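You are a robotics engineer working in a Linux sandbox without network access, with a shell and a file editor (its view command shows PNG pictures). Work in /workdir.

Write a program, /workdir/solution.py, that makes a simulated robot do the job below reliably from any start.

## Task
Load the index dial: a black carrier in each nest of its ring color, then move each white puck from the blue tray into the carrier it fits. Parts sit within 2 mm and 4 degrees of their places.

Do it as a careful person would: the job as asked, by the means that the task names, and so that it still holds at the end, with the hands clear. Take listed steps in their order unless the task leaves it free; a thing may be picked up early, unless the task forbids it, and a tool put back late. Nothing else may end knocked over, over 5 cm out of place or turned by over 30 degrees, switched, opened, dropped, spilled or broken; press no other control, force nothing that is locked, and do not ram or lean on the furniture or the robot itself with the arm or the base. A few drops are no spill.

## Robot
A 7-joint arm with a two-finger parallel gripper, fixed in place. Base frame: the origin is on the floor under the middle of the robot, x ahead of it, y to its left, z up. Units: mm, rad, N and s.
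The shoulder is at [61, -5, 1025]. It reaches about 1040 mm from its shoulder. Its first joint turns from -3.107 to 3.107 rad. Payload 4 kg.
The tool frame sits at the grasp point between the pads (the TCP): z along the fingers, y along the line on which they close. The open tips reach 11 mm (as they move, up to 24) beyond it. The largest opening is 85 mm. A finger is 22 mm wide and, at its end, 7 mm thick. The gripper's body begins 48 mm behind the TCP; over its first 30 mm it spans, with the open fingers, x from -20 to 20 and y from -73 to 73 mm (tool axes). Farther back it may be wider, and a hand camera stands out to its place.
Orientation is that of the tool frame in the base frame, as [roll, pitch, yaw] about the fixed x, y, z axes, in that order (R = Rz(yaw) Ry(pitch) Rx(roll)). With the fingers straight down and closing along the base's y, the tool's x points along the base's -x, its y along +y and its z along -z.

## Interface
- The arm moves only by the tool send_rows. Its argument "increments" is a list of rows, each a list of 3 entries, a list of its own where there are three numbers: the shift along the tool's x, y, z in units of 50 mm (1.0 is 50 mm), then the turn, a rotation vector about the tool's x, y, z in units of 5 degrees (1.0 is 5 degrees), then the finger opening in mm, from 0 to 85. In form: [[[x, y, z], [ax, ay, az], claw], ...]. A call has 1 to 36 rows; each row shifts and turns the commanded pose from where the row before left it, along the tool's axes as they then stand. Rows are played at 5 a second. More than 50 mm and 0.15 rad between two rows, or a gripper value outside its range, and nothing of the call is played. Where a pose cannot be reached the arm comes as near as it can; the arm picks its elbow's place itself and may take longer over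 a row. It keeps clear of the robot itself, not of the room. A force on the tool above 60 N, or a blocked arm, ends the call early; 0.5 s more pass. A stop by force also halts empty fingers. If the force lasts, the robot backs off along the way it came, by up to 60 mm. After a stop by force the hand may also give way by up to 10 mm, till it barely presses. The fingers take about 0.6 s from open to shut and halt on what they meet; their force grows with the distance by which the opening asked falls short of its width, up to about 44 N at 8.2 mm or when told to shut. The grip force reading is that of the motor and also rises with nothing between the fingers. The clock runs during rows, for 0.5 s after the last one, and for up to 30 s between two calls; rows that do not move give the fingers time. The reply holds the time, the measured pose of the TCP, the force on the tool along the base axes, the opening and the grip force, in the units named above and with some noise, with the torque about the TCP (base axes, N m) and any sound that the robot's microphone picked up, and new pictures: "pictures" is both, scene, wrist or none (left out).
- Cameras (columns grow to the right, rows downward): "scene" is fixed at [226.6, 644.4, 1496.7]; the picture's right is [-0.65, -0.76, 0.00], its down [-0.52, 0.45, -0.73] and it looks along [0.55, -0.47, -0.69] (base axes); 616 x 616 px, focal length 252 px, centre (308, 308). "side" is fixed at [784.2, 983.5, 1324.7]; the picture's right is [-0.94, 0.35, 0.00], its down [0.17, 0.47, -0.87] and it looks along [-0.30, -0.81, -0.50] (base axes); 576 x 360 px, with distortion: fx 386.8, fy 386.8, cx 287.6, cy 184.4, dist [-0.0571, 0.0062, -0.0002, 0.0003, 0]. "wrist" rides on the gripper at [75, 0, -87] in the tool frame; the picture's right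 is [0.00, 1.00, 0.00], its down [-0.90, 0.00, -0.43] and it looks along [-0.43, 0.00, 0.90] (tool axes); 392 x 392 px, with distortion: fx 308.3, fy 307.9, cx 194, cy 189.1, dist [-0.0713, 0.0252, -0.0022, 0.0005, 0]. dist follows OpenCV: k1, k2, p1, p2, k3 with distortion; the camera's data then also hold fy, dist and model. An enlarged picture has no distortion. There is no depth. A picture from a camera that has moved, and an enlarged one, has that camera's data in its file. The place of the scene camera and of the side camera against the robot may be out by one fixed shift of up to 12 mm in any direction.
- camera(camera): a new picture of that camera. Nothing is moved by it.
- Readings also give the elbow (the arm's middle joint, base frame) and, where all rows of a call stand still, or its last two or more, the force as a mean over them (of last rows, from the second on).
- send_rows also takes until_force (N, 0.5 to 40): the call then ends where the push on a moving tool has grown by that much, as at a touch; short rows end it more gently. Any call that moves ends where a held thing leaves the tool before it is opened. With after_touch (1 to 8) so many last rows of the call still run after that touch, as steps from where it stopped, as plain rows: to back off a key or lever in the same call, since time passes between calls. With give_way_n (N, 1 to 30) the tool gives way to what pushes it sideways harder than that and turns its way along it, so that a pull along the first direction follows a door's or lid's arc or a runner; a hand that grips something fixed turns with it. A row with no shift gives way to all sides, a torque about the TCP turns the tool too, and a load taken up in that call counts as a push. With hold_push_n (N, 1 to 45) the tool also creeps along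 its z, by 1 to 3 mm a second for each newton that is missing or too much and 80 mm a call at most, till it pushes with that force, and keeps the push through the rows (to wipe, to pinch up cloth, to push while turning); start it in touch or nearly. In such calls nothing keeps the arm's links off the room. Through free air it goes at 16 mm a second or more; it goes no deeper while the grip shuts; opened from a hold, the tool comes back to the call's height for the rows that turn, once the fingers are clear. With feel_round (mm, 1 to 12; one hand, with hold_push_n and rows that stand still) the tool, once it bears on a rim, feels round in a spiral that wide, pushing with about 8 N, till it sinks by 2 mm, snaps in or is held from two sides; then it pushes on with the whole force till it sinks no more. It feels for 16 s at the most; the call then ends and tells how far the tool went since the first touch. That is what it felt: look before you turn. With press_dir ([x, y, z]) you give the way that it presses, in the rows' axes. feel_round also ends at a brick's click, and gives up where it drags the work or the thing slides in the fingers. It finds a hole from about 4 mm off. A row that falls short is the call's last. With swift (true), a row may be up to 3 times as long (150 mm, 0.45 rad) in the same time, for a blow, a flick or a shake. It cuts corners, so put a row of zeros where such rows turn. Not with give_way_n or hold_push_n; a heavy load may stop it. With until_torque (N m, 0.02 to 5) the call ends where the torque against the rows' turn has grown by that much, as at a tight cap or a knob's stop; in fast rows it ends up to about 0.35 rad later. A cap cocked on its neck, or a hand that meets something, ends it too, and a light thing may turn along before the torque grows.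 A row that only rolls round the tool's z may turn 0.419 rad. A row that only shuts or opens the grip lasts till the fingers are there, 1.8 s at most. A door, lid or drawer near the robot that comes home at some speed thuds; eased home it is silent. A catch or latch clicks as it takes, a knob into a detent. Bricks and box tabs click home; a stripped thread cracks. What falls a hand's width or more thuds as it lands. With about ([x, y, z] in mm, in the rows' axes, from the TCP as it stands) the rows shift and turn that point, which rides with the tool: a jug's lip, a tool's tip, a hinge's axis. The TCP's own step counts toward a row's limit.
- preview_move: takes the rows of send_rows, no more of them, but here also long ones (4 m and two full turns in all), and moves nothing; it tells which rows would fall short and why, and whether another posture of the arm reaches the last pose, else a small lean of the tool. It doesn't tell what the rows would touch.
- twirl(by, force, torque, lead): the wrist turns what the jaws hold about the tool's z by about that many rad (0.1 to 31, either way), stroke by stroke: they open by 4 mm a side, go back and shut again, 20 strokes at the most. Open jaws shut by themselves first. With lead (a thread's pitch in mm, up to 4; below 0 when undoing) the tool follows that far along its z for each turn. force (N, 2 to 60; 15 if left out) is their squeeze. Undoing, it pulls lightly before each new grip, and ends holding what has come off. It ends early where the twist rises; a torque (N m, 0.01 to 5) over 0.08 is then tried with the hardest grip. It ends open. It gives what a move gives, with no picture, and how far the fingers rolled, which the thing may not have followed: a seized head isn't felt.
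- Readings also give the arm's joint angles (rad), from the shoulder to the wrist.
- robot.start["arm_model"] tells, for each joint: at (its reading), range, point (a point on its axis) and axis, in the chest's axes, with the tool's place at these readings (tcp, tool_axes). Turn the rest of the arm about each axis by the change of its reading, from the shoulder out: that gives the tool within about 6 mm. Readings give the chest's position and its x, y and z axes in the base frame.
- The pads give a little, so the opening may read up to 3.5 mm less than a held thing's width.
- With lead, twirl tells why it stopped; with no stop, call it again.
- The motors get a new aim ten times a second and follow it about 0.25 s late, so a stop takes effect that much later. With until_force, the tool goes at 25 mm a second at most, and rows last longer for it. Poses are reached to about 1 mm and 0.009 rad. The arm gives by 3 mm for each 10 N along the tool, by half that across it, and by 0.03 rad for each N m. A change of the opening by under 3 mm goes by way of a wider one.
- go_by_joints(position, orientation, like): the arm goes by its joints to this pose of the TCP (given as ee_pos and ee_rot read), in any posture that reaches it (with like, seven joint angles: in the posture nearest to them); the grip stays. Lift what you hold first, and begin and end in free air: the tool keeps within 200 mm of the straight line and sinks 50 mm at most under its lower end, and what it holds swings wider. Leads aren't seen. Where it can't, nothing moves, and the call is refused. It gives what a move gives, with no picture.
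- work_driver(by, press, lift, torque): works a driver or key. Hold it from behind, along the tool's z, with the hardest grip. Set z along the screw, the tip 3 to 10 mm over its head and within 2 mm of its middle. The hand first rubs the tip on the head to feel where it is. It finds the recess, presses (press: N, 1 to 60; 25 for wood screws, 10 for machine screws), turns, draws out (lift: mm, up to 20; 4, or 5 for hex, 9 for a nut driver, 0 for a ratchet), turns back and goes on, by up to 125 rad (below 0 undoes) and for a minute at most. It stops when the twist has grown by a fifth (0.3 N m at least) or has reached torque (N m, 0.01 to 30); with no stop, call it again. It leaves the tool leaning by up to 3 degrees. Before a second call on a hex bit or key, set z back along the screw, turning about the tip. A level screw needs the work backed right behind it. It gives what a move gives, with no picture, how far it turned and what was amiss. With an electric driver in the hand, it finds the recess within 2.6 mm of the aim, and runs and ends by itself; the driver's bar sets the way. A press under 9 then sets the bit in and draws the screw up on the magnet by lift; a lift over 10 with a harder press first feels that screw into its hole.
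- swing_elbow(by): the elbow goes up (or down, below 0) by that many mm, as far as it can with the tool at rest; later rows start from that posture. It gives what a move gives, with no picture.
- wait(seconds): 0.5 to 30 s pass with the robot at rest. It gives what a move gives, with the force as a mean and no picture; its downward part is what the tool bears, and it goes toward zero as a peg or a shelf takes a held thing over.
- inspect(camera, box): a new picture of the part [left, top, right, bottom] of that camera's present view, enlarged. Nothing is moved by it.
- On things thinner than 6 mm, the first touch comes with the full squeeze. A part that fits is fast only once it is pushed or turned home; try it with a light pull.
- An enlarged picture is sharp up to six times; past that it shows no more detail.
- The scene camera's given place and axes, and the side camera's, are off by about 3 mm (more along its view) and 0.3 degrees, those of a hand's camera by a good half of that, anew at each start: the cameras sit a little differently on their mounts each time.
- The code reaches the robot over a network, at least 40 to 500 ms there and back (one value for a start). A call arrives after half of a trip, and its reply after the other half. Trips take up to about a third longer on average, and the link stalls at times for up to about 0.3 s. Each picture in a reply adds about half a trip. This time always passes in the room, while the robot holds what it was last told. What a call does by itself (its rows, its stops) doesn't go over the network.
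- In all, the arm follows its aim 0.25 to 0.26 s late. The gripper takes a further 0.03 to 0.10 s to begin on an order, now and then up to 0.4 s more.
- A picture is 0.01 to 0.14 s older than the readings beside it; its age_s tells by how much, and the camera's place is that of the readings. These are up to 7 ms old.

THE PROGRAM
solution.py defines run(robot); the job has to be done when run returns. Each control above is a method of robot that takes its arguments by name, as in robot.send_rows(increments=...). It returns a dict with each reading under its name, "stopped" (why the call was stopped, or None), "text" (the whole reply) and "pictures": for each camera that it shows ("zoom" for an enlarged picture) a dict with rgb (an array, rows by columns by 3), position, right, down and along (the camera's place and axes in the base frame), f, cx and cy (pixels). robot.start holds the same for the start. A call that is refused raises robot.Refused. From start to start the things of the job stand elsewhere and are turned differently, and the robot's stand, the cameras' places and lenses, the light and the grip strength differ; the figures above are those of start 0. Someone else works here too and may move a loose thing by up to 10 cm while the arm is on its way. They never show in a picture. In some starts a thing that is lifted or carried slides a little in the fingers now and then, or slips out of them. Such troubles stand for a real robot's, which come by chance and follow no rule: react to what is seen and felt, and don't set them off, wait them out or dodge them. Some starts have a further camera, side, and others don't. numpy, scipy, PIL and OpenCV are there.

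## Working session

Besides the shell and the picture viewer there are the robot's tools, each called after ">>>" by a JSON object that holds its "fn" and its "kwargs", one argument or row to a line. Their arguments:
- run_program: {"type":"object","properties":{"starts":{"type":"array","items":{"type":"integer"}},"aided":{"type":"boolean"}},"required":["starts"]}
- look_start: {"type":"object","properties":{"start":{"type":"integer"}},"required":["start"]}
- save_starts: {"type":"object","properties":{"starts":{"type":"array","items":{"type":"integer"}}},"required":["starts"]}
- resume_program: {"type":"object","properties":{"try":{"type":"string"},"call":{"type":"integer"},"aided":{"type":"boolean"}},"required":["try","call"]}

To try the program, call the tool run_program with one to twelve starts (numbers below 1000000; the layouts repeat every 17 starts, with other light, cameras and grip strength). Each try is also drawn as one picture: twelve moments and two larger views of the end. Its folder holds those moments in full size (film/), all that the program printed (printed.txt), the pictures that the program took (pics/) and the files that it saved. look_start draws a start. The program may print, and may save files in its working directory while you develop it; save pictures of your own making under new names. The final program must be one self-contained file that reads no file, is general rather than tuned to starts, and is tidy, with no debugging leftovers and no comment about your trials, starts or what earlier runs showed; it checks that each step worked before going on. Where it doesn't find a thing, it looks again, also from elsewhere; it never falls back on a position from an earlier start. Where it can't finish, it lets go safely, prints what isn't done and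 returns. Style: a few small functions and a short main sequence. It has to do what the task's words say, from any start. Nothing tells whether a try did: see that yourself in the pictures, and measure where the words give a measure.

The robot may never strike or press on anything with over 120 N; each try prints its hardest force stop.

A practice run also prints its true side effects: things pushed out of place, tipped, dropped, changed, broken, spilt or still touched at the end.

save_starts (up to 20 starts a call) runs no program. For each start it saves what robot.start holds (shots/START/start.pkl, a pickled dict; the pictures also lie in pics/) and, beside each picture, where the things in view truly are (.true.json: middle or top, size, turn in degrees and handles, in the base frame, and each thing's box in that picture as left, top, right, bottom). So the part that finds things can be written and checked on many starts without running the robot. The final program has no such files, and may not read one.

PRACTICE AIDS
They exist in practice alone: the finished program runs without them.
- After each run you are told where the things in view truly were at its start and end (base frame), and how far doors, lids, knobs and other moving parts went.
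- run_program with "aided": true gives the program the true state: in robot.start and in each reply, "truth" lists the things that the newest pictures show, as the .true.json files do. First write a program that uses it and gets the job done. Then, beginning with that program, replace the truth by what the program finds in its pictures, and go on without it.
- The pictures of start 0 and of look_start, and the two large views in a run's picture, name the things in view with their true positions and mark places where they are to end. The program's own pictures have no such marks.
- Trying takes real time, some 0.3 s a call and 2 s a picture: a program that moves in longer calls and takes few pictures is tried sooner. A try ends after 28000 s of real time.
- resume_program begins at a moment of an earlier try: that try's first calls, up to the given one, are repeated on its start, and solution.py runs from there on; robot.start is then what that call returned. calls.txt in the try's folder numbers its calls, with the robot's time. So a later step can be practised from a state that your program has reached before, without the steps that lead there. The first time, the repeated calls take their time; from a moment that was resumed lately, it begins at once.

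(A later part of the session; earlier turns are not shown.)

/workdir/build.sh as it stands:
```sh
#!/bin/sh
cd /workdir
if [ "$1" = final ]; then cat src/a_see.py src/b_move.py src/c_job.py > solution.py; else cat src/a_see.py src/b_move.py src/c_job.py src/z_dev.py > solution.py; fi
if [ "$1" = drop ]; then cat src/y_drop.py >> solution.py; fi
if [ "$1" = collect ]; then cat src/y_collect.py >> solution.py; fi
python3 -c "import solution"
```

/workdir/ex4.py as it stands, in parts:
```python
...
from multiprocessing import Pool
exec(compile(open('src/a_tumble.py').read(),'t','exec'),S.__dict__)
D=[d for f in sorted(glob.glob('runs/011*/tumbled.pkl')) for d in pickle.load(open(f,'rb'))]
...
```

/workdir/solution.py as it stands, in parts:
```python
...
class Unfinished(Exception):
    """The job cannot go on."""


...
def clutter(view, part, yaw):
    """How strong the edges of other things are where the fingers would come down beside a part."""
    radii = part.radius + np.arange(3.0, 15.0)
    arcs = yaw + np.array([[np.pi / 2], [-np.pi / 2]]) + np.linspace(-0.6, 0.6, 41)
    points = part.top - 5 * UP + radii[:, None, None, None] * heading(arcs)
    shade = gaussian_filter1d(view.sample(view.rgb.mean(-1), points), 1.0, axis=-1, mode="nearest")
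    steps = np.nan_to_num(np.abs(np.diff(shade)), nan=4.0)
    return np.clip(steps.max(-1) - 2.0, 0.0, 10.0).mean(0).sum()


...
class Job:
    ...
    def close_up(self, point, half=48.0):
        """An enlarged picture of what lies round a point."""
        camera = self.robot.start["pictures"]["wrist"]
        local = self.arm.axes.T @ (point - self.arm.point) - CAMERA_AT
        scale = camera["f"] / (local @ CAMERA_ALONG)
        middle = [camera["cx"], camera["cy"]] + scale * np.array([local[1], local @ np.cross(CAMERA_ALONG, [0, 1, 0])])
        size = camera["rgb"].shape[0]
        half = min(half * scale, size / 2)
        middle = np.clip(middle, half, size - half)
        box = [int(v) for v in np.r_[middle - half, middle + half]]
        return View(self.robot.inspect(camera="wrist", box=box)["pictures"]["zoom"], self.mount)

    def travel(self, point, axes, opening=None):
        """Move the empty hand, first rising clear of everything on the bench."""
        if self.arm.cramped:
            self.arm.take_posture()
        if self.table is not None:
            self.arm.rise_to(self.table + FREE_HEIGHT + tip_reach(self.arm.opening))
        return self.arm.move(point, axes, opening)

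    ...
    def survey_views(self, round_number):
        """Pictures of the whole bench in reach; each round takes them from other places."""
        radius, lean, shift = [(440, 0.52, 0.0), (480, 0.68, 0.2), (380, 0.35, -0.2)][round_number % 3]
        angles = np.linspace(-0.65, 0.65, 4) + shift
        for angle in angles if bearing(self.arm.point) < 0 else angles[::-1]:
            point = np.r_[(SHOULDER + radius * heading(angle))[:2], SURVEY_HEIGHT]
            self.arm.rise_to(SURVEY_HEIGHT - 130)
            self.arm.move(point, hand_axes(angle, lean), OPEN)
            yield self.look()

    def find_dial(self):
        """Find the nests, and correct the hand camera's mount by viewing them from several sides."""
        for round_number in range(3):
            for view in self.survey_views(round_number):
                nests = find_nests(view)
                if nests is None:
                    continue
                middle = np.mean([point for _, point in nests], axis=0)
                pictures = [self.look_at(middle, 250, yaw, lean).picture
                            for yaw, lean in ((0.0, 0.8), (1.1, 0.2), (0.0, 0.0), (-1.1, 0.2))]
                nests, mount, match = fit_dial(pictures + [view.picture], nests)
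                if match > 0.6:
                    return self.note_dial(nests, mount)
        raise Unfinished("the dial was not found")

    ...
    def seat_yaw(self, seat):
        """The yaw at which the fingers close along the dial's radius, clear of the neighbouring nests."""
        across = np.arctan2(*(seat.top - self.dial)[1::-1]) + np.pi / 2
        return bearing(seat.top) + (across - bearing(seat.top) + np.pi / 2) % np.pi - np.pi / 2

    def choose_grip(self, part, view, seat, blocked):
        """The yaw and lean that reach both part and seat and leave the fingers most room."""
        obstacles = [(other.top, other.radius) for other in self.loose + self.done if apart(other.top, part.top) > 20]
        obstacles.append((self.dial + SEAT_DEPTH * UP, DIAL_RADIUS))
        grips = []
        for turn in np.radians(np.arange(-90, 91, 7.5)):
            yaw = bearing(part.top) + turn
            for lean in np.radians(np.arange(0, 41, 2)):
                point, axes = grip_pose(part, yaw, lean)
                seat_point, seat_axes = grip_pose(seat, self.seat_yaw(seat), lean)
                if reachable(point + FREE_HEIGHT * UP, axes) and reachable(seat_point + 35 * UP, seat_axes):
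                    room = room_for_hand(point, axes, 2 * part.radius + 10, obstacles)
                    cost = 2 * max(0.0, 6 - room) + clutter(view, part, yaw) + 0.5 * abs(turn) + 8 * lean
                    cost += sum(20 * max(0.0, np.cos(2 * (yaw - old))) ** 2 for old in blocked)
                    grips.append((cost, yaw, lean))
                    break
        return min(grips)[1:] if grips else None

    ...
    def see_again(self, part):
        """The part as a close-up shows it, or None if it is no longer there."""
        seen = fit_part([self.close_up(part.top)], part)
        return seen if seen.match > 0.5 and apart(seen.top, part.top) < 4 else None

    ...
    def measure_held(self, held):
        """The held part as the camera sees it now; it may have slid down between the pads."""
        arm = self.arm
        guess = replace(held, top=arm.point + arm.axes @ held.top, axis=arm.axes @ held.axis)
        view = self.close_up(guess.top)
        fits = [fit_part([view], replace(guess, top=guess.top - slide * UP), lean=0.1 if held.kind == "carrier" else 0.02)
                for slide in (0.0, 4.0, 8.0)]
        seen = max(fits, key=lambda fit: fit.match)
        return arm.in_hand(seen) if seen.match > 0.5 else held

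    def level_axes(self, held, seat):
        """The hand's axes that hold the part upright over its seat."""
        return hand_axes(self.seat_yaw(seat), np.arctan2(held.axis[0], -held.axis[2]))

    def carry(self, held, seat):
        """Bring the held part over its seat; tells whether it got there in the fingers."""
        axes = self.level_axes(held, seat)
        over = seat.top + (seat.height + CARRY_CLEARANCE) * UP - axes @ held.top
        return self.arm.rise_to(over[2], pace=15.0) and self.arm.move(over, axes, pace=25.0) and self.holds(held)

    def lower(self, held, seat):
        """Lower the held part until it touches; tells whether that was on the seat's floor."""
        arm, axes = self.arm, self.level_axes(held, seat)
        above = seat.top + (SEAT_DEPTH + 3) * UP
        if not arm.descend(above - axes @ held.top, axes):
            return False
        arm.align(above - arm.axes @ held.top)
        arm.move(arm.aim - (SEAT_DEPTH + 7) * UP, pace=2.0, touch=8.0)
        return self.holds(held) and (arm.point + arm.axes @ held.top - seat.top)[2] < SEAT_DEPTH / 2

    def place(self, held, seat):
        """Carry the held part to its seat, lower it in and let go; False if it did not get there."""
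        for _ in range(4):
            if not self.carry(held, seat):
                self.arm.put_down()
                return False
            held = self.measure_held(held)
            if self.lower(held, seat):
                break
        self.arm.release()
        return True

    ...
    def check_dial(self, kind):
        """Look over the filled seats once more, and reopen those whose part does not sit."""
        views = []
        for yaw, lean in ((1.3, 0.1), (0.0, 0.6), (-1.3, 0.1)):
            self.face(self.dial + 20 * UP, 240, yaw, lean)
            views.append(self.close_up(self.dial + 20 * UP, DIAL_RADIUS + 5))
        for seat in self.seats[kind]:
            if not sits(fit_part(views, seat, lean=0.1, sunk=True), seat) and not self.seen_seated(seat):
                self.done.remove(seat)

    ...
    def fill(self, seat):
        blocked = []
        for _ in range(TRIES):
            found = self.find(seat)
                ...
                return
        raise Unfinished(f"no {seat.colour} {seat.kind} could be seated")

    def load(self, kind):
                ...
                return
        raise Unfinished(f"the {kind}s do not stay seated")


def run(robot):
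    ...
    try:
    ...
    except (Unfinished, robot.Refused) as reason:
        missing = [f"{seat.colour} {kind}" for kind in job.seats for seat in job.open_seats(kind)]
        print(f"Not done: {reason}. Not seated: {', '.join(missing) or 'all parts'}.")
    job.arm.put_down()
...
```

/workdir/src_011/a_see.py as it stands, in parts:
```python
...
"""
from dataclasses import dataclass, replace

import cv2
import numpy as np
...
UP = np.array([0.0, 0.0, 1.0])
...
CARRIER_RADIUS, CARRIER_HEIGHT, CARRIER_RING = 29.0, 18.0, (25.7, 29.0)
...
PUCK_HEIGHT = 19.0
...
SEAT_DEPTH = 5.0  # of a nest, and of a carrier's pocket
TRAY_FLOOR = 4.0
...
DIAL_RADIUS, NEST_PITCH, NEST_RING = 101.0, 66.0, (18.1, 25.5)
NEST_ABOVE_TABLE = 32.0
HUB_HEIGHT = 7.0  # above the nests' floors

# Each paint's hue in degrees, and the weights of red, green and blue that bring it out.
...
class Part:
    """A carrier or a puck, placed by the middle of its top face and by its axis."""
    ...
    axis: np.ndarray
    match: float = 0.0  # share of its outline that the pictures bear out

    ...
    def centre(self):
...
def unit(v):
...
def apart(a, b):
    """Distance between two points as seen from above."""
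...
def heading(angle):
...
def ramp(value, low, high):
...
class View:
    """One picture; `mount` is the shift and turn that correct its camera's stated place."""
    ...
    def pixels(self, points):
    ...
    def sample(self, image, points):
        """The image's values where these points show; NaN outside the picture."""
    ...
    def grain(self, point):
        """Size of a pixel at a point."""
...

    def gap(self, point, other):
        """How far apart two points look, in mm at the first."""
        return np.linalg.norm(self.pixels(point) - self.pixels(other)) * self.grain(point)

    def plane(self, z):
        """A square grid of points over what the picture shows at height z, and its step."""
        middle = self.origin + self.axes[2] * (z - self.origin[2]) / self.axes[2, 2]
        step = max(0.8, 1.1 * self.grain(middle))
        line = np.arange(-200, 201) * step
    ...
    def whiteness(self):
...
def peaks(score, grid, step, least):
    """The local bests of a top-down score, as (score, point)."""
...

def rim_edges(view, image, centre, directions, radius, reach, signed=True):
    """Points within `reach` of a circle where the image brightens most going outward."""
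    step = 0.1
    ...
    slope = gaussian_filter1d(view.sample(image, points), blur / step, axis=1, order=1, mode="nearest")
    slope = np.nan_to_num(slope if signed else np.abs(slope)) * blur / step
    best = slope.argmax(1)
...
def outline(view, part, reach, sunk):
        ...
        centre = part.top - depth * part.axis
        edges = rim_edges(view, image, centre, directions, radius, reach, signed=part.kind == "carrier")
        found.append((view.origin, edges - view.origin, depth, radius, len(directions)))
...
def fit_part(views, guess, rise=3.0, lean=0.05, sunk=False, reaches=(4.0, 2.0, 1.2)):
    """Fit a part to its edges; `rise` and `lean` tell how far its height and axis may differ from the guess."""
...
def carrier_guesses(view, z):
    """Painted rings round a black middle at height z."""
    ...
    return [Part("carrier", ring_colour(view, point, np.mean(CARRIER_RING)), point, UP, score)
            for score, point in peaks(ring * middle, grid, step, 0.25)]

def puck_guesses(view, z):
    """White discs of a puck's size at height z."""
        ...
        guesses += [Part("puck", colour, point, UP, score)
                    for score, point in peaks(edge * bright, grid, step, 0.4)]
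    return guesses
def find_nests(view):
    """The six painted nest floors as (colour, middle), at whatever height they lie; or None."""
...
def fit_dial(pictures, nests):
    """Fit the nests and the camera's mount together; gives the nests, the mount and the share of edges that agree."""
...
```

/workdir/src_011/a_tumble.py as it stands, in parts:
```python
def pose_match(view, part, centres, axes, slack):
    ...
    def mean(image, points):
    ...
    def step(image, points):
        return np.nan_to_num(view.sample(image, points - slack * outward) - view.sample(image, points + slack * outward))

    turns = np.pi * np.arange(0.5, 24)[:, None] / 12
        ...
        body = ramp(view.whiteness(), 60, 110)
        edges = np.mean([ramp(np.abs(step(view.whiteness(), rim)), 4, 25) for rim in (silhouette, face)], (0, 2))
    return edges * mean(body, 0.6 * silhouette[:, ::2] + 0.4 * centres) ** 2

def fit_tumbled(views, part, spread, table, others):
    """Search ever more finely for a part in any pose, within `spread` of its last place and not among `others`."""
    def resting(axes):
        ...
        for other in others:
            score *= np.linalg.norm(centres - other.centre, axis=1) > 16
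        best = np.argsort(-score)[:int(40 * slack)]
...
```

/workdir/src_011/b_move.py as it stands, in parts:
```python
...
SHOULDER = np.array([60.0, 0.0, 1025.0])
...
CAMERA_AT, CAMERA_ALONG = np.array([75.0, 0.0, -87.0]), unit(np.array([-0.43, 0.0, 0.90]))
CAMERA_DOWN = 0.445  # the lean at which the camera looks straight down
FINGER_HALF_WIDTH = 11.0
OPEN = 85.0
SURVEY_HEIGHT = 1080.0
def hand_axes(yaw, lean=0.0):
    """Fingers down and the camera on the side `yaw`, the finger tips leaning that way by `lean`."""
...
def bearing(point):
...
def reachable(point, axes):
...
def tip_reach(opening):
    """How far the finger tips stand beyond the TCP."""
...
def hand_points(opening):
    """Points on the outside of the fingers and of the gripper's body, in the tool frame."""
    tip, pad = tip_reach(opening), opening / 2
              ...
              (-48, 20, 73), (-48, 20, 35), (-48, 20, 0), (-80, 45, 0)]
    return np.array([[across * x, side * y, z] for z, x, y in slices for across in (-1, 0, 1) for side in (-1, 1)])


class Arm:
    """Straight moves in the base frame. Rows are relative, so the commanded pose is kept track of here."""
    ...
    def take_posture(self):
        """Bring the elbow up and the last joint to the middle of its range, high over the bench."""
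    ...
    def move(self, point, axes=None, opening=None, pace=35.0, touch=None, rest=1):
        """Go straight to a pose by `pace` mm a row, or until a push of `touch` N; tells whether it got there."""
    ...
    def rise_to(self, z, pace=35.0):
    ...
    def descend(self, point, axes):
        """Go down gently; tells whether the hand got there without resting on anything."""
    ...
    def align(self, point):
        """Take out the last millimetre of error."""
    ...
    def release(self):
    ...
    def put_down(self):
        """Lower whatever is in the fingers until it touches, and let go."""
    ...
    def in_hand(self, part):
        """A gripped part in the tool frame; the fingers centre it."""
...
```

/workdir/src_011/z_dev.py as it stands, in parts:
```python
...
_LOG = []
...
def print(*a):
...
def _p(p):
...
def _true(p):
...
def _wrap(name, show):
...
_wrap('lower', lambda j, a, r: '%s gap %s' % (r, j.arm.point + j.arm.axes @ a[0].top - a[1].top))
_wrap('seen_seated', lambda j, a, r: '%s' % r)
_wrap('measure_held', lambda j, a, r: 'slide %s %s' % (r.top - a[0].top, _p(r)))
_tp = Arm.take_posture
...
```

```bash
cd /workdir && python3 - <<'E'
s=open('src/a_see.py').read()
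s=s.replace('''    def gap(self, point, other):
        """How far apart two points look, in mm at the first."""
        return np.linalg.norm(self.pixels(point) - self.pixels(other)) * self.grain(point)
''','''    def crossing(self, point, z):
        """Where the line of sight to a point passes the height z."""
        return self.origin + (point - self.origin) * (z - self.origin[2]) / (point[2] - self.origin[2])
''')
s=s.replace('''        middle = self.origin + self.axes[2] * (z - self.origin[2]) / self.axes[2, 2]
''','''        middle = self.crossing(self.origin + self.axes[2], z)
''')
s=s.replace('''def rim_edges(view, image, centre, directions, radius, reach, signed=True):
    """Points within `reach` of a circle where the image brightens most going outward."""''','''def rim_edges(view, image, centre, directions, radius, reach, white=False):
    """Points within `reach` of a circle where the image rises most going outward; a white rim mostly falls."""''')
s=s.replace("np.nan_to_num(slope if signed else np.abs(slope))","np.nan_to_num(np.maximum(-slope, 0.3 * slope) if white else slope)")
s=s.replace('signed=part.kind == "carrier")','white=part.kind == "puck")')
open('src/a_see.py','w').write(s)

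s=open('src/a_tumble.py').read()
s=s.replace('''        return np.nan_to_num(view.sample(image, points - slack * outward) - view.sample(image, points + slack * outward))
''','''        inside, outside = (view.sample(image, points + sign * slack * outward) for sign in (-1, 1))
        return np.nan_to_num(inside - outside)
''')
s=s.replace('''        edges = np.mean([ramp(np.abs(step(view.whiteness(), rim)), 4, 25) for rim in (silhouette, face)], (0, 2))
''','''        steps = np.abs([step(view.whiteness(), rim) for rim in (silhouette, face)])
        edges = ramp(steps, 4, 25).mean((0, 2)) ** 2
''')
open('src/a_tumble.py','w').write(s)

s=open('src/b_move.py').read()
s=s.replace('''    """Points on the outside of the fingers and of the gripper's body, in the tool frame."""''','''    """Points on the outside of the fingers, the gripper's body and the camera, in the tool frame."""''')
s=s.replace('''    return np.array([[across * x, side * y, z] for z, x, y in slices for across in (-1, 0, 1) for side in (-1, 1)])
''','''    points = [[across * x, side * y, z] for z, x, y in slices for across in (-1, 0, 1) for side in (-1, 1)]
    return np.array(points + [CAMERA_AT + [15, y, 10] for y in (-25, 25)])
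''')
open('src/b_move.py','w').write(s)
E
cat > src/c_job.py <<'E'


# ---------------------------------------------------------------- the job

TIP_CLEARANCE = 2.5  # between the finger tips and the rim of a seat
FREE_HEIGHT = 85.0  # above the table; the empty fingers travel this high
CARRY_CLEARANCE = 14.0  # of a carried part over the seated ones
SIDES = ((1.3, -0.1), (0.0, 0.8), (-1.3, -0.1))  # the hand's yaw and lean for three views round a thing
LEAST_LEAN, MOST_LEAN = -0.6, 0.95  # of the hand close over the table
TRIES = 7


class Unfinished(Exception):
    """The job cannot go on."""


def grip_pose(part, yaw, lean):
    """The TCP and axes that grip an upright part as deep as its seat allows."""
    depth = part.height - SEAT_DEPTH - TIP_CLEARANCE - FINGER_HALF_WIDTH * np.sin(lean)
    axes = hand_axes(yaw, lean)
    tips = part.top - depth * UP + heading(yaw) * (3.0 + depth / 2) * np.tan(lean)
    return tips - tip_reach(2 * part.radius) * axes[:, 2], axes


def tilt_toward(part, yaw):
    """How far a part has tipped over toward the side `yaw`; a slight tilt the other way is below 0."""
    return (np.arctan2(part.axis @ heading(yaw), part.axis[2]) + 0.8) % (2 * np.pi) - 0.8


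def clutter(view, part, yaw):
    """How strong the edges of other things are where the fingers would come down beside a part."""
    radii = part.radius + np.arange(3.0, 15.0)
    arcs = yaw + np.array([[np.pi / 2], [-np.pi / 2]]) + np.linspace(-0.6, 0.6, 41)
    points = part.top - 5 * UP + radii[:, None, None, None] * heading(arcs)
    shade = gaussian_filter1d(view.sample(view.rgb.mean(-1), points), 1.0, axis=-1, mode="nearest")
    steps = np.nan_to_num(np.abs(np.diff(shade)), nan=4.0)
    return np.clip(steps.max(-1) - 2.0, 0.0, 10.0).mean(0).sum()


def distinct(parts):
    """The best of each group of guesses at the same spot."""
    kept = []
    for part in sorted(parts, key=lambda part: -part.match):
        if all(apart(part.top, other.top) > 25 for other in kept):
            kept.append(part)
    return kept


def sits(views, seat):
    """Whether pictures show a part down in its seat; one caught on the rim stands higher on that side."""
    seen = fit_part(views, seat, lean=0.1, sunk=True)
    rise = seen.top[2] + seen.radius * np.sin(seen.tilt) - seat.top[2]
    return seen.match > 0.45 and apart(seen.top, seat.top) < 2.5 and abs(rise) < 3.0


class Job:
    def __init__(self, robot):
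        self.robot = robot
        self.arm = Arm(robot)
        self.mount = np.zeros(6)
        self.dial = None  # middle of the nests' floors
        self.table = None
        self.seats = {"carrier": [], "puck": []}  # each part as it is to end
        self.done = []  # the seats seen to be filled
        self.loose = []  # the other parts, where they were last seen
        self.cleared = []  # places on the bench from which a carrier was taken

    # ---- looking

    def look(self):
        return View(self.robot.camera(camera="wrist")["pictures"]["wrist"], self.mount)

    def close_up(self, point, half=48.0):
        """An enlarged picture of what lies round a point."""
        camera = self.robot.start["pictures"]["wrist"]
        local = self.arm.axes.T @ (point - self.arm.point) - CAMERA_AT
        scale = camera["f"] / (local @ CAMERA_ALONG)
        offset = scale * np.array([local[1], local @ np.cross(CAMERA_ALONG, [0, 1, 0])])
        size = camera["rgb"].shape[0]
        half = min(half * scale, size / 2)
        middle = np.clip(offset + [camera["cx"], camera["cy"]], half, size - half)
        box = [int(v) for v in np.r_[middle - half, middle + half]]
        return View(self.robot.inspect(camera="wrist", box=box)["pictures"]["zoom"], self.mount)

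    def travel(self, point, axes, opening=None):
        """Move the empty hand, first rising clear of everything on the bench."""
        if self.arm.cramped:
            self.arm.take_posture()
        if self.table is not None:
            self.arm.rise_to(self.table + FREE_HEIGHT + tip_reach(self.arm.opening))
        return self.arm.move(point, axes, opening)

    def face(self, point, distance, yaw=0.0, lean=CAMERA_DOWN):
        """Aim the camera at a point, turned by `yaw` from its bearing and as near `lean` as reach allows."""
        for change in sorted(np.arange(-0.8, 0.81, 0.05), key=abs):
            axes = hand_axes(bearing(point) + yaw, np.clip(lean + change, -0.1, 0.9))
            tcp = point - axes @ (CAMERA_AT + distance * CAMERA_ALONG)
            if reachable(tcp, axes):
                return self.travel(tcp, axes, OPEN)
        return False

    def look_at(self, *args):
        self.face(*args)
        return self.look()

    def look_round(self, point, distance=200.0, half=48.0):
        """Close-ups of a point from three sides, beginning with the side that the camera is on."""
        on_left = self.arm.axes[:, 0] @ heading(bearing(point) + np.pi / 2) > 0
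        views = []
        for yaw, lean in SIDES if on_left else SIDES[::-1]:
            self.face(point, distance, yaw, lean)
            views.append(self.close_up(point, half))
        return views

    def survey_views(self, round_number):
        """Pictures of the whole bench in reach; each round takes them from other places."""
        radius, lean, shift = [(440, 0.52, 0.0), (480, 0.68, 0.2), (380, 0.35, -0.2)][round_number]
        angles = np.linspace(-0.65, 0.65, 4) + shift
        for angle in angles if bearing(self.arm.point) < 0 else angles[::-1]:
            point = np.r_[(SHOULDER + radius * heading(angle))[:2], SURVEY_HEIGHT]
            self.arm.rise_to(SURVEY_HEIGHT - 130)
            self.arm.move(point, hand_axes(angle, lean), OPEN)
            yield self.look()

    def find_dial(self):
        """Find the nests, and correct the hand camera's mount by viewing them from several sides."""
        for round_number in range(3):
            for view in self.survey_views(round_number):
                nests = find_nests(view)
                if nests is None:
                    continue
                middle = np.mean([point for _, point in nests], axis=0)
                pictures = [self.look_at(middle, 250, yaw, lean).picture
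                            for yaw, lean in ((0.0, 0.8), (1.1, 0.2), (0.0, 0.0), (-1.1, 0.2))]
                nests, mount, match = fit_dial(pictures + [view.picture], nests)
                if match > 0.6:
                    return self.note_dial(nests, mount)
        raise Unfinished("the dial was not found")

    def note_dial(self, nests, mount):
        self.mount = mount
        self.dial = np.mean([floor for _, floor in nests], axis=0)
        self.table = self.dial[2] - NEST_ABOVE_TABLE
        for colour, floor in sorted(nests, key=lambda nest: nest[1][1]):
            rim = floor + CARRIER_HEIGHT * UP
            self.seats["carrier"].append(Part("carrier", colour, rim, UP))
            self.seats["puck"].insert(0, Part("puck", colour, rim + (PUCK_HEIGHT - SEAT_DEPTH) * UP, UP))

    def spot(self, view, kind):
        """The parts of a kind that a picture shows upright on the bench or in the tray."""
        if kind == "carrier":
            guesses = carrier_guesses(view, self.table + CARRIER_HEIGHT)
        else:
            guesses = puck_guesses(view, self.table + TRAY_FLOOR + PUCK_HEIGHT)
        return [part for part in distinct(guesses)
                if apart(view.crossing(part.top, self.dial[2] + 20), self.dial) > DIAL_RADIUS - 10]

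    def remember(self, parts):
        for part in parts:
            known = [old for old in self.loose if old.kind == part.kind and apart(old.top, part.top) < 25]
            if all(old.match <= part.match + 0.05 for old in known):
                self.loose = [old for old in self.loose if old not in known] + [part]

    def forget(self, kind, point, within):
        self.loose = [part for part in self.loose if part.kind != kind or apart(part.top, point) > within]

    def confirm(self, hint):
        """The part where it was last seen, with a picture of it from above; or None."""
        view = self.look_at(hint.top, 210)
        parts = self.spot(view, hint.kind)
        self.forget(hint.kind, hint.top, 60)
        self.remember(parts)
        for part in parts:
            if apart(part.top, hint.top) < 25 and part.colour == hint.colour:
                self.forget(part.kind, part.top, 25)
                part = fit_part([view], part)
                if part.match > 0.6:
                    return part, view
        return None

    def find(self, seat):
        """A loose part for a seat, with a picture of it from above; or None."""
        for round_number in range(4):
            for _ in range(8):
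                hints = [part for part in self.loose if (part.kind, part.colour) == (seat.kind, seat.colour)]
                if not hints:
                    break
                found = self.confirm(max(hints, key=lambda hint: min(hint.match, 0.75) - apart(hint.top, seat.top) / 5000))
                if found:
                    return found
            if round_number < 3:
                for view in self.survey_views(round_number):
                    self.remember(self.spot(view, seat.kind))
        return None

    # ---- handling

    def room(self, part, point, axes):
        """The least gap between the hand, opened for a part, and the dial or the other parts."""
        things = [(other.top, other.radius) for other in self.loose + self.done if other is not part]
        things.append((self.dial + SEAT_DEPTH * UP, DIAL_RADIUS))
        hand = point + hand_points(2 * part.radius + 10) @ axes.T
        return min(np.maximum(np.hypot(*(hand - top).T[:2]) - radius, 3 * (hand[:, 2] - top[2])).min()
                   for top, radius in things)

    def seat_yaw(self, seat):
        """The yaw at which the fingers close along the dial's radius, clear of the neighbouring nests."""
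        across = np.arctan2(*(seat.top - self.dial)[1::-1]) + np.pi / 2
        return bearing(seat.top) + (across - bearing(seat.top) + np.pi / 2) % np.pi - np.pi / 2

    def choose_grip(self, part, view, seat, blocked):
        """The yaw and lean that reach both part and seat and leave the fingers most room."""
        grips = []
        for turn in np.radians(np.arange(-90, 91, 7.5)):
            yaw = bearing(part.top) + turn
            for lean in np.radians(np.arange(0, 41, 2)):
                point, axes = grip_pose(part, yaw, lean)
                seat_point, seat_axes = grip_pose(seat, self.seat_yaw(seat), lean)
                if reachable(point + FREE_HEIGHT * UP, axes) and reachable(seat_point + 35 * UP, seat_axes):
                    cost = 2 * max(0.0, 6 - self.room(part, point, axes)) + clutter(view, part, yaw)
                    cost += sum(20 * max(0.0, np.cos(2 * (yaw - old))) ** 2 for old in blocked)
                    grips.append((cost + 0.5 * abs(turn) + 8 * lean, yaw, lean))
                    break
        return min(grips)[1:] if grips else None

    def hover(self, part, point, axes):
        """Bring the hand, opened for a part, high over a pose."""
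        high = max(self.table + FREE_HEIGHT, part.top[2] + 25) + tip_reach(2 * part.radius)
        self.travel(np.r_[point[:2], high], axes, 2 * part.radius + 10)

    def holds(self, part):
        return abs(self.arm.width - 2 * part.radius) < 3

    def take_hold(self, part):
        """Close the fingers on a part; they open again unless the width is the part's."""
        self.arm.grip(2 * part.radius)
        if self.holds(part):
            return True
        self.arm.release()
        return False

    def see_again(self, part):
        """The part as a close-up shows it, or None if it is no longer there."""
        seen = fit_part([self.close_up(part.top)], part)
        return seen if seen.match > 0.5 and apart(seen.top, part.top) < 4 else None

    def pick(self, part, view, seat, blocked):
        """Grip a part; gives its top and axis in the tool frame, or None."""
        arm = self.arm
        grip = self.choose_grip(part, view, seat, blocked)
        if grip is None:
            return None
        self.hover(part, *grip_pose(part, *grip))
        self.remember([part])
        seen = self.see_again(part)
        if seen is None:
            return None
        point, axes = grip_pose(seen, *grip)
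        if not arm.descend(point, axes):
            blocked.append(grip[0])
            return None
        arm.align(point)
        if self.see_again(seen) is None or not self.take_hold(part):
            return None
        self.forget(part.kind, part.top, 25)
        if part.kind == "carrier":
            self.cleared.append(part.top)
        held = arm.in_hand(seen)
        self.draw_out(part)
        return held

    def draw_out(self, part):
        """Slide a gripped part out from under the edge of the dial."""
        overhang = DIAL_RADIUS + part.radius + 4 - apart(part.centre, self.dial)
        if overhang > 0 and part.centre[2] < self.dial[2]:
            outward = unit((part.centre - self.dial) * [1, 1, 0])
            self.arm.move(self.arm.aim + overhang * outward + 1.5 * UP, pace=5.0, touch=7.0)

    def measure_held(self, held):
        """The held part as the camera sees it now; it may have slid down between the pads."""
        arm = self.arm
        guess = replace(held, top=arm.point + arm.axes @ held.top, axis=arm.axes @ held.axis)
        view, lean = self.close_up(guess.top), 0.1 if held.kind == "carrier" else 0.02
        fits = [fit_part([view], replace(guess, top=guess.top - slide * UP), lean=lean) for slide in (0.0, 4.0, 8.0)]
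        seen = max(fits, key=lambda fit: fit.match)
        return arm.in_hand(seen) if seen.match > 0.5 else held

    def level_axes(self, held, seat):
        """The hand's axes that hold the part upright over its seat."""
        return hand_axes(self.seat_yaw(seat), np.arctan2(held.axis[0], -held.axis[2]))

    def carry(self, held, seat):
        """Bring the held part over its seat; tells whether it got there in the fingers."""
        axes = self.level_axes(held, seat)
        over = seat.top + (seat.height + CARRY_CLEARANCE) * UP - axes @ held.top
        return self.arm.rise_to(over[2], pace=15.0) and self.arm.move(over, axes, pace=25.0) and self.holds(held)

    def lower(self, held, seat):
        """Lower the held part until it touches; tells whether that was on the seat's floor."""
        arm, axes = self.arm, self.level_axes(held, seat)
        above = seat.top + (SEAT_DEPTH + 3) * UP
        if not arm.descend(above - axes @ held.top, axes):
            return False
        arm.align(above - arm.axes @ held.top)
        arm.move(arm.aim - (SEAT_DEPTH + 7) * UP, pace=2.0, touch=8.0)
        return self.holds(held) and (arm.point + arm.axes @ held.top - seat.top)[2] < SEAT_DEPTH / 2

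    def place(self, held, seat):
        """Carry the held part to its seat, lower it in and let go; False if it did not get there."""
        for _ in range(4):
            if not self.carry(held, seat):
                self.arm.put_down()
                return False
            held = self.measure_held(held)
            if self.lower(held, seat):
                break
        self.arm.release()
        return True

    # ---- getting a stray part back

    def under_hand(self, part):
        return replace(part, top=np.r_[self.arm.point[:2], self.dial[2]], axis=UP)

    def size_up(self, part):
        """A part somewhere near its last place, however it lies; or None."""
        others = [other.centre for other in self.done + self.loose if other.kind == part.kind] + [self.dial]
        for distance, spread in ((300.0, 150.0), (220.0, 15.0)):
            views = self.look_round(part.centre, distance, spread + 45)
            part = fit_tumbled(views, part, spread, self.table, others)
        if part.match < 0.38:
            return None
        return fit_part(views, part, lean=0.1, sunk=True) if part.tilt < 0.9 else part

    def stray_grip(self, part):
        """The TCP, yaw and lean that close across a stray part's rim and leave room to turn it up; or None."""
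        grips = []
        for turn, extra in product(np.radians(np.arange(-150, 151, 5)), (0.0, 0.2, 0.4)):
            yaw = bearing(part.top) + turn
            lean = np.clip(2.5 - tilt_toward(part, yaw), LEAST_LEAN, 0.0) + extra
            axes = hand_axes(yaw, lean)
            tips = part.centre - (2 + 6 * np.sin(part.tilt)) * UP
            tips[2] = max(tips[2], self.table + TIP_CLEARANCE + FINGER_HALF_WIDTH * abs(np.sin(lean)))
            point = tips - tip_reach(2 * part.radius) * axes[:, 2]
            if tilt_toward(part, yaw) < 3.4 and reachable(point + FREE_HEIGHT * UP, axes):
                cost = 40 * abs(part.axis @ axes[:, 1]) + max(0.0, 6 - self.room(part, point, axes))
                grips.append((cost + 0.5 * abs(turn) + 15 * extra, point, yaw, lean))
        return min(grips, key=lambda grip: grip[0])[1:] if grips else None

    def free_pose(self, part, lean):
        """The TCP and axes that set a part down, at this lean, on the roomiest cleared place; or None."""
        poses = []
        for place, turn in product(self.cleared, np.linspace(-1.5, 1.5, 7)):
            axes = hand_axes(bearing(place) + turn, lean)
            point = place - tip_reach(2 * part.radius) * axes[:, 2]
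            if reachable(point, axes) and reachable(point + FREE_HEIGHT * UP, axes):
                poses.append((min(self.room(part, point, axes), 50.0) - 3 * abs(turn), point, axes))
        return max(poses, key=lambda pose: pose[0])[1:] if poses else None

    def set_aside(self, part):
        """Move a stray part to a free place, turning it toward upright as far as the hand can lean."""
        arm, grip = self.arm, self.stray_grip(part)
        if grip is None:
            return
        point, yaw, lean = grip
        goal = self.free_pose(part, np.clip(lean + tilt_toward(part, yaw) - 0.25, 0.0, MOST_LEAN))
        if goal is None:
            return
        self.face(part.centre, 210)
        self.hover(part, point, hand_axes(yaw, lean))
        if not arm.descend(point, hand_axes(yaw, lean)):
            arm.move(arm.aim + TIP_CLEARANCE * UP)
        if not self.take_hold(part):
            return
        self.draw_out(part)
        high = self.table + FREE_HEIGHT + part.radius + 20
        if arm.rise_to(high, pace=15.0) and arm.move(arm.aim, hand_axes(bearing(arm.aim))):
            arm.move(np.r_[goal[0][:2], high], goal[1], pace=25.0)
        arm.put_down()

    def recover(self, part):
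        """Find a part that went astray near a place and get it upright on the bench; tells whether it is."""
        for _ in range(TRIES):
            part = self.size_up(part)
            if part is None:
                break
            if part.tilt < 0.15 and part.top[2] - part.height < self.table + TRAY_FLOOR + 3:
                self.remember([part])
                return True
            self.set_aside(part)
            part = self.under_hand(part)
        return False

    # ---- the steps

    def open_seats(self, kind):
        return [seat for seat in self.seats[kind] if seat not in self.done]

    def fill(self, seat):
        """Bring a part into a seat and see that it sits."""
        blocked = []
        for _ in range(TRIES):
            found = self.find(seat)
            if found is None and not self.recover(seat):
                break
            held = found and self.pick(*found, seat, blocked)
            if held is None:
                continue
            if not self.place(held, seat):
                self.recover(self.under_hand(held))
            elif not sits(self.look_round(seat.top), seat):
                self.recover(seat)
            else:
                self.done.append(seat)
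                return
        raise Unfinished(f"no {seat.colour} {seat.kind} could be seated")

    def check_dial(self, kind):
        """Look over the filled seats once more, and reopen those whose part does not sit."""
        views = self.look_round(self.dial + 20 * UP, 240, DIAL_RADIUS + 5)
        for seat in self.seats[kind]:
            if not sits(views, seat) and not sits(self.look_round(seat.top), seat):
                self.done.remove(seat)
                self.recover(seat)

    def load(self, kind):
        for _ in range(3):
            for seat in self.open_seats(kind):
                self.fill(seat)
            self.check_dial(kind)
            if not self.open_seats(kind):
                return
        raise Unfinished(f"the {kind}s do not stay seated")


def run(robot):
    job = Job(robot)
    try:
        job.arm.take_posture()
        job.find_dial()
        job.load("carrier")
        job.load("puck")
    except (Unfinished, robot.Refused) as reason:
        missing = [f"{seat.colour} {kind}" for kind in job.seats for seat in job.open_seats(kind)]
        print(f"Not done: {reason}. Not seated: {', '.join(missing) or 'all parts'}.")
    job.arm.put_down()
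    job.arm.rise_to(SURVEY_HEIGHT - 80)
E
python3 - <<'E'
s=open('/workdir/src/a_see.py').read()
s=s.replace("from dataclasses import dataclass, replace\n","from dataclasses import dataclass, replace\nfrom itertools import product\n")
s=s.replace("HUB_HEIGHT = 7.0  # above the nests' floors\n","")
s=s.replace("peaks(ring * middle, grid, step, 0.25)","peaks(ring * middle, grid, step, 0.45)").replace("peaks(edge * bright, grid, step, 0.4)","peaks(edge * bright, grid, step, 0.45)")
open('/workdir/src/a_see.py','w').write(s)
s=open('/workdir/src/a_tumble.py').read()
s=s.replace("centres - other.centre, axis=1","centres - other, axis=1").replace("within `spread` of its last place and not among `others`","within `spread` of its last place and not at `others`")
open('/workdir/src/a_tumble.py','w').write(s)
s=open('/workdir/src/z_dev.py').read()
s=s.replace("""_wrap('seen_seated', lambda j, a, r: '%s' % r)\n""","""_wrap('size_up', lambda j, a, r: 'SIZE %s %s' % (_p(r), r and ('tilt %.0f' % np.degrees(r.tilt) + _true(r))))
_wrap('stray_grip', lambda j, a, r: 'GRIP %s' % (r and 'yaw %.0f lean %.0f room %.0f' % (np.degrees(r[1] - bearing(a[0].top)), np.degrees(r[2]), j.room(a[0], r[0], hand_axes(*r[1:])))))
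_wrap('take_hold', lambda j, a, r: not r and 'None w %.1f' % j.arm.width)
_wrap('recover', lambda j, a, r: 'RECOVER %s' % r)
_sits = sits
def sits(views, seat):
    r = _sits(views, seat)
    if not r: print(' ', _SPY.n, 'sits None')
    return r
_ft = fit_tumbled
def fit_tumbled(views, part, spread, table, others):
    r = _ft(views, part, spread, table, others)
    _LOG.append(('tumble', _SPY.n, [v.picture for v in views], part.__dict__, spread, table, others, r.__dict__, _SPY.truth))
    print('   ', _SPY.n, 'tumble', spread, _p(r), 'tilt %.0f' % np.degrees(r.tilt), _true(r)); return r
""")
open('/workdir/src/z_dev.py','w').write(s)
s=open('/workdir/rep.py').read()
s=s.replace("'DROP')","'DROP','SIZE','GRIP','RECOVER')")
open('/workdir/rep.py','w').write(s)
E
sed -i 's#src/a_see.py src/b_move.py#src/a_see.py src/a_tumble.py src/b_move.py#g' build.sh && ./build.sh drop && awk 'length>120' src/a_*.py src/b_*.py src/c_*.py; grep -n "HUB_HEIGHT\|on_dial\|\.gap(" solution.py
```

```text
                found = self.confirm(max(hints, key=lambda hint: min(hint.match, 0.75) - apart(hint.top, seat.top) / 5000))
```

```bash
cd /workdir && python3 - <<'E'
s=open('src/c_job.py').read()
s=s.replace("for other in self.loose + self.done if other is not part]","for other in self.loose + self.done]")
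s=s.replace('''        others = [other.centre for other in self.done + self.loose if other.kind == part.kind] + [self.dial]
''','''        others = [other.centre for other in self.done + self.loose if other.kind == part.kind]
        others.append(self.dial + (HUB_HEIGHT - part.height / 2) * UP)
''')
s=s.replace('''        for round_number in range(4):
            for _ in range(8):
                hints = [part for part in self.loose if (part.kind, part.colour) == (seat.kind, seat.colour)]
                if not hints:
                    break
                found = self.confirm(max(hints, key=lambda hint: min(hint.match, 0.75) - apart(hint.top, seat.top) / 5000))
                if found:
                    return found
''','''        def promise(hint):
            return min(hint.match, 0.75) - apart(hint.top, seat.top) / 5000

        for round_number in range(4):
            for _ in range(8):
                hints = [part for part in self.loose if (part.kind, part.colour) == (seat.kind, seat.colour)]
                found = hints and self.confirm(max(hints, key=promise))
                if found:
                    return found
''')
open('src/c_job.py','w').write(s)
s=open('src/a_see.py').read()
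s=s.replace("NEST_ABOVE_TABLE = 32.0\n","NEST_ABOVE_TABLE = 32.0\nHUB_HEIGHT = 7.0  # above the nests' floors\n")
open('src/a_see.py','w').write(s)
E
./build.sh drop
```

```text
(no output)
```

>>> {"fn": "run_program", "kwargs": {
  "starts": [46,47,48],
  "aided": true
}}

```text
start 46: the program ran to its end; ended at 1118 s after 650 calls; force stops 0; side effects: none; picture: runs/015_start46/film.png
truly, at the start (base frame, mm): small test carrier middle [436.0, 468.0, 804.0], turned -158.0 degrees; small test puck middle [455.0, -221.0, 808.0], turned -75.0 degrees; medium test carrier middle [418.0, 195.0, 804.0], turned 8.0 degrees; medium test puck middle [567.0, -259.0, 808.0], turned -25.0 degrees; large test carrier middle [659.0, 259.0, 804.0], turned 38.0 degrees; large test puck middle [436.0, -150.0, 808.0], turned -75.0 degrees; small test carrier middle [581.0, 448.0, 804.0], turned -29.0 degrees; small test puck middle [514.0, -130.0, 808.0], turned -75.0 degrees; medium test carrier middle [530.0, 241.0, 804.0], turned 32.0 degrees; medium test puck middle [532.0, -201.0, 808.0], turned -75.0 degrees; large test carrier middle [711.0, 68.0, 804.0], turned -43.0 degrees; large test puck middle [473.0, -293.0, 808.0], turned -75.0 degrees; infeed tray middle [493.0, -209.0, 800.0], turned -75.0 degrees; rubber stamp middle [720.0, -260.0, 834.0], turned -90.0 degrees; notepad middle [715.0, -80.0, 799.0], turned -87.0 degrees
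truly, at the end (base frame, mm): small test carrier middle [504.0, 114.0, 836.0], turned 151.0 degrees; small test puck middle [503.0, -19.0, 849.0], turned -46.0 degrees; medium test carrier middle [447.0, 80.0, 836.0], turned 106.0 degrees; medium test puck middle [562.0, 15.0, 849.0], turned -163.0 degrees; large test carrier middle [562.0, 80.0, 836.0], turned 57.0 degrees; large test puck middle [562.0, 80.0, 849.0], turned -76.0 degrees; small test carrier middle [503.0, -19.0, 836.0], turned -70.0 degrees; small test puck middle [503.0, 113.0, 849.0], turned -59.0 degrees; medium test carrier middle [562.0, 15.0, 836.0], turned 107.0 degrees; medium test puck middle [447.0, 80.0, 849.0], turned 40.0 degrees; large test carrier middle [447.0, 15.0, 836.0], turned -115.0 degrees; large test puck middle [447.0, 15.0, 849.0], turned -120.0 degrees; notepad middle [715.0, -80.0, 799.0], turned -87.0 degrees; infeed tray middle [494.0, -204.0, 800.0], turned -75.0 degrees; ring gauge middle [705.0, 380.0, 802.0], turned -90.0 degrees; puck middle [873.0, 136.0, 808.0], turned -90.0 degrees
truly, parts that move: bench scale tare button slides from 0 (shut) to 2 (open) mm: -0 at the start, -0 to -0 on the way, -0 at the end; zero button slides from 0 (shut) to 4 (open) mm: -0 at the start, -0 to -0 on the way, -0 at the end; read button slides from 0 (shut) to 4 (open) mm: -0 at the start, -0 to -0 on the way, -0 at the end

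start 47: the program ran to its end; ended at 1264 s after 628 calls; force stops 0; side effects: none; picture: runs/015_start47/film.png
truly, at the start (base frame, mm): small test carrier middle [631.0, 81.0, 804.0], turned 147.0 degrees; small test puck middle [621.0, -263.0, 808.0], turned -77.0 degrees; medium test carrier middle [745.0, 91.0, 804.0], turned -149.0 degrees; medium test puck middle [715.0, -318.0, 808.0], turned -77.0 degrees; large test carrier middle [570.0, 303.0, 804.0], turned 22.0 degrees; large test puck middle [605.0, -192.0, 808.0], turned -77.0 degrees; small test carrier middle [730.0, 274.0, 804.0], turned -1.0 degrees; small test puck middle [695.0, -165.0, 808.0], turned 32.0 degrees; medium test carrier middle [609.0, 208.0, 804.0], turned 168.0 degrees; medium test puck middle [699.0, -246.0, 808.0], turned -77.0 degrees; large test carrier middle [659.0, 402.0, 804.0], turned -46.0 degrees; large test puck middle [637.0, -335.0, 808.0], turned -77.0 degrees
truly, at the end (base frame, mm): small test carrier middle [655.0, -119.0, 836.0], turned -138.0 degrees; small test puck middle [655.0, -119.0, 849.0], turned -63.0 degrees; medium test carrier middle [712.0, -86.0, 836.0], turned -112.0 degrees; medium test puck middle [712.0, -85.0, 849.0], turned 115.0 degrees; large test carrier middle [597.0, -85.0, 836.0], turned -53.0 degrees; large test puck middle [712.0, -20.0, 849.0], turned -88.0 degrees; small test carrier middle [654.0, 13.0, 836.0], turned -45.0 degrees; small test puck middle [654.0, 14.0, 849.0], turned 94.0 degrees; medium test carrier middle [597.0, -19.0, 836.0], turned 84.0 degrees; medium test puck middle [597.0, -19.0, 849.0], turned 124.0 degrees; large test carrier middle [711.0, -19.0, 836.0],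 turned 107.0 degrees; large test puck middle [597.0, -86.0, 849.0], turned -38.0 degrees; infeed tray middle [659.0, -252.0, 800.0], turned -77.0 degrees; notepad middle [865.0, -180.0, 799.0], turned -87.0 degrees; ring gauge middle [855.0, 280.0, 802.0], turned -90.0 degrees; puck middle [1023.0, 36.0, 808.0], turned -90.0 degrees
truly, parts that move: emergency stop knob slides from 0 (shut) to 8 (open) mm: 0 at the start, 0 to 0 on the way, 0 at the end

start 48: the program ran to its end; ended at 807 s after 502 calls; force stops 0; side effects: none; picture: runs/015_start48/film.png
truly, at the start (base frame, mm): small test carrier middle [429.0, 79.0, 804.0], turned 8.0 degrees; small test puck middle [426.0, -317.0, 808.0], turned -86.0 degrees; medium test carrier middle [347.0, 155.0, 804.0], turned 11.0 degrees; medium test puck middle [511.0, -384.0, 808.0], turned -86.0 degrees; large test carrier middle [581.0, 44.0, 804.0], turned 21.0 degrees; large test puck middle [402.0, -242.0, 808.0], turned -144.0 degrees; small test carrier middle [516.0, 326.0, 804.0], turned 26.0 degrees; small test puck middle [514.0, -220.0, 808.0], turned 5.0 degrees; medium test carrier middle [567.0, 136.0, 804.0], turned 95.0 degrees; medium test puck middle [483.0, -292.0, 808.0], turned 9.0 degrees; large test carrier middle [454.0, 167.0, 804.0], turned -161.0 degrees; large test puck middle [431.0, -390.0, 808.0], turned -86.0 degrees; ring gauge middle [655.0, 280.0, 802.0], turned -90.0 degrees
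truly, at the end (base frame, mm): small test carrier middle [454.0, -119.0, 836.0], turned 85.0 degrees; small test puck middle [453.0, -119.0, 849.0], turned 27.0 degrees; medium test carrier middle [397.0, -19.0, 836.0], turned -171.0 degrees; medium test puck middle [398.0, -19.0, 849.0], turned 45.0 degrees; large test carrier middle [398.0, -85.0, 836.0], turned -95.0 degrees; large test puck middle [512.0, -20.0, 849.0], turned 147.0 degrees; small test carrier middle [454.0, 13.0, 836.0], turned -55.0 degrees; small test puck middle [455.0, 13.0, 849.0], turned 1.0 degrees; medium test carrier middle [512.0, -85.0, 836.0], turned 80.0 degrees; medium test puck middle [513.0, -85.0, 849.0], turned 167.0 degrees; large test carrier middle [512.0, -20.0, 836.0], turned 101.0 degrees; large test puck middle [398.0, -85.0, 849.0], turned -4.0 degrees; notepad middle [665.0, -180.0, 799.0], turned -87.0 degrees; infeed tray middle [465.0, -312.0, 800.0], turned -86.0 degrees; ring gauge middle [655.0, 280.0, 802.0], turned -90.0 degrees; puck middle [823.0, 36.0, 808.0], turned -90.0 degrees
truly, parts that move: bench scale tare button slides from 0 (shut) to 2 (open) mm: -0 at the start, -0 to -0 on the way, -0 at the end; emergency stop knob slides from 0 (shut) to 8 (open) mm: 0 at the start, 0 to 0 on the way, 0 at the end
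```

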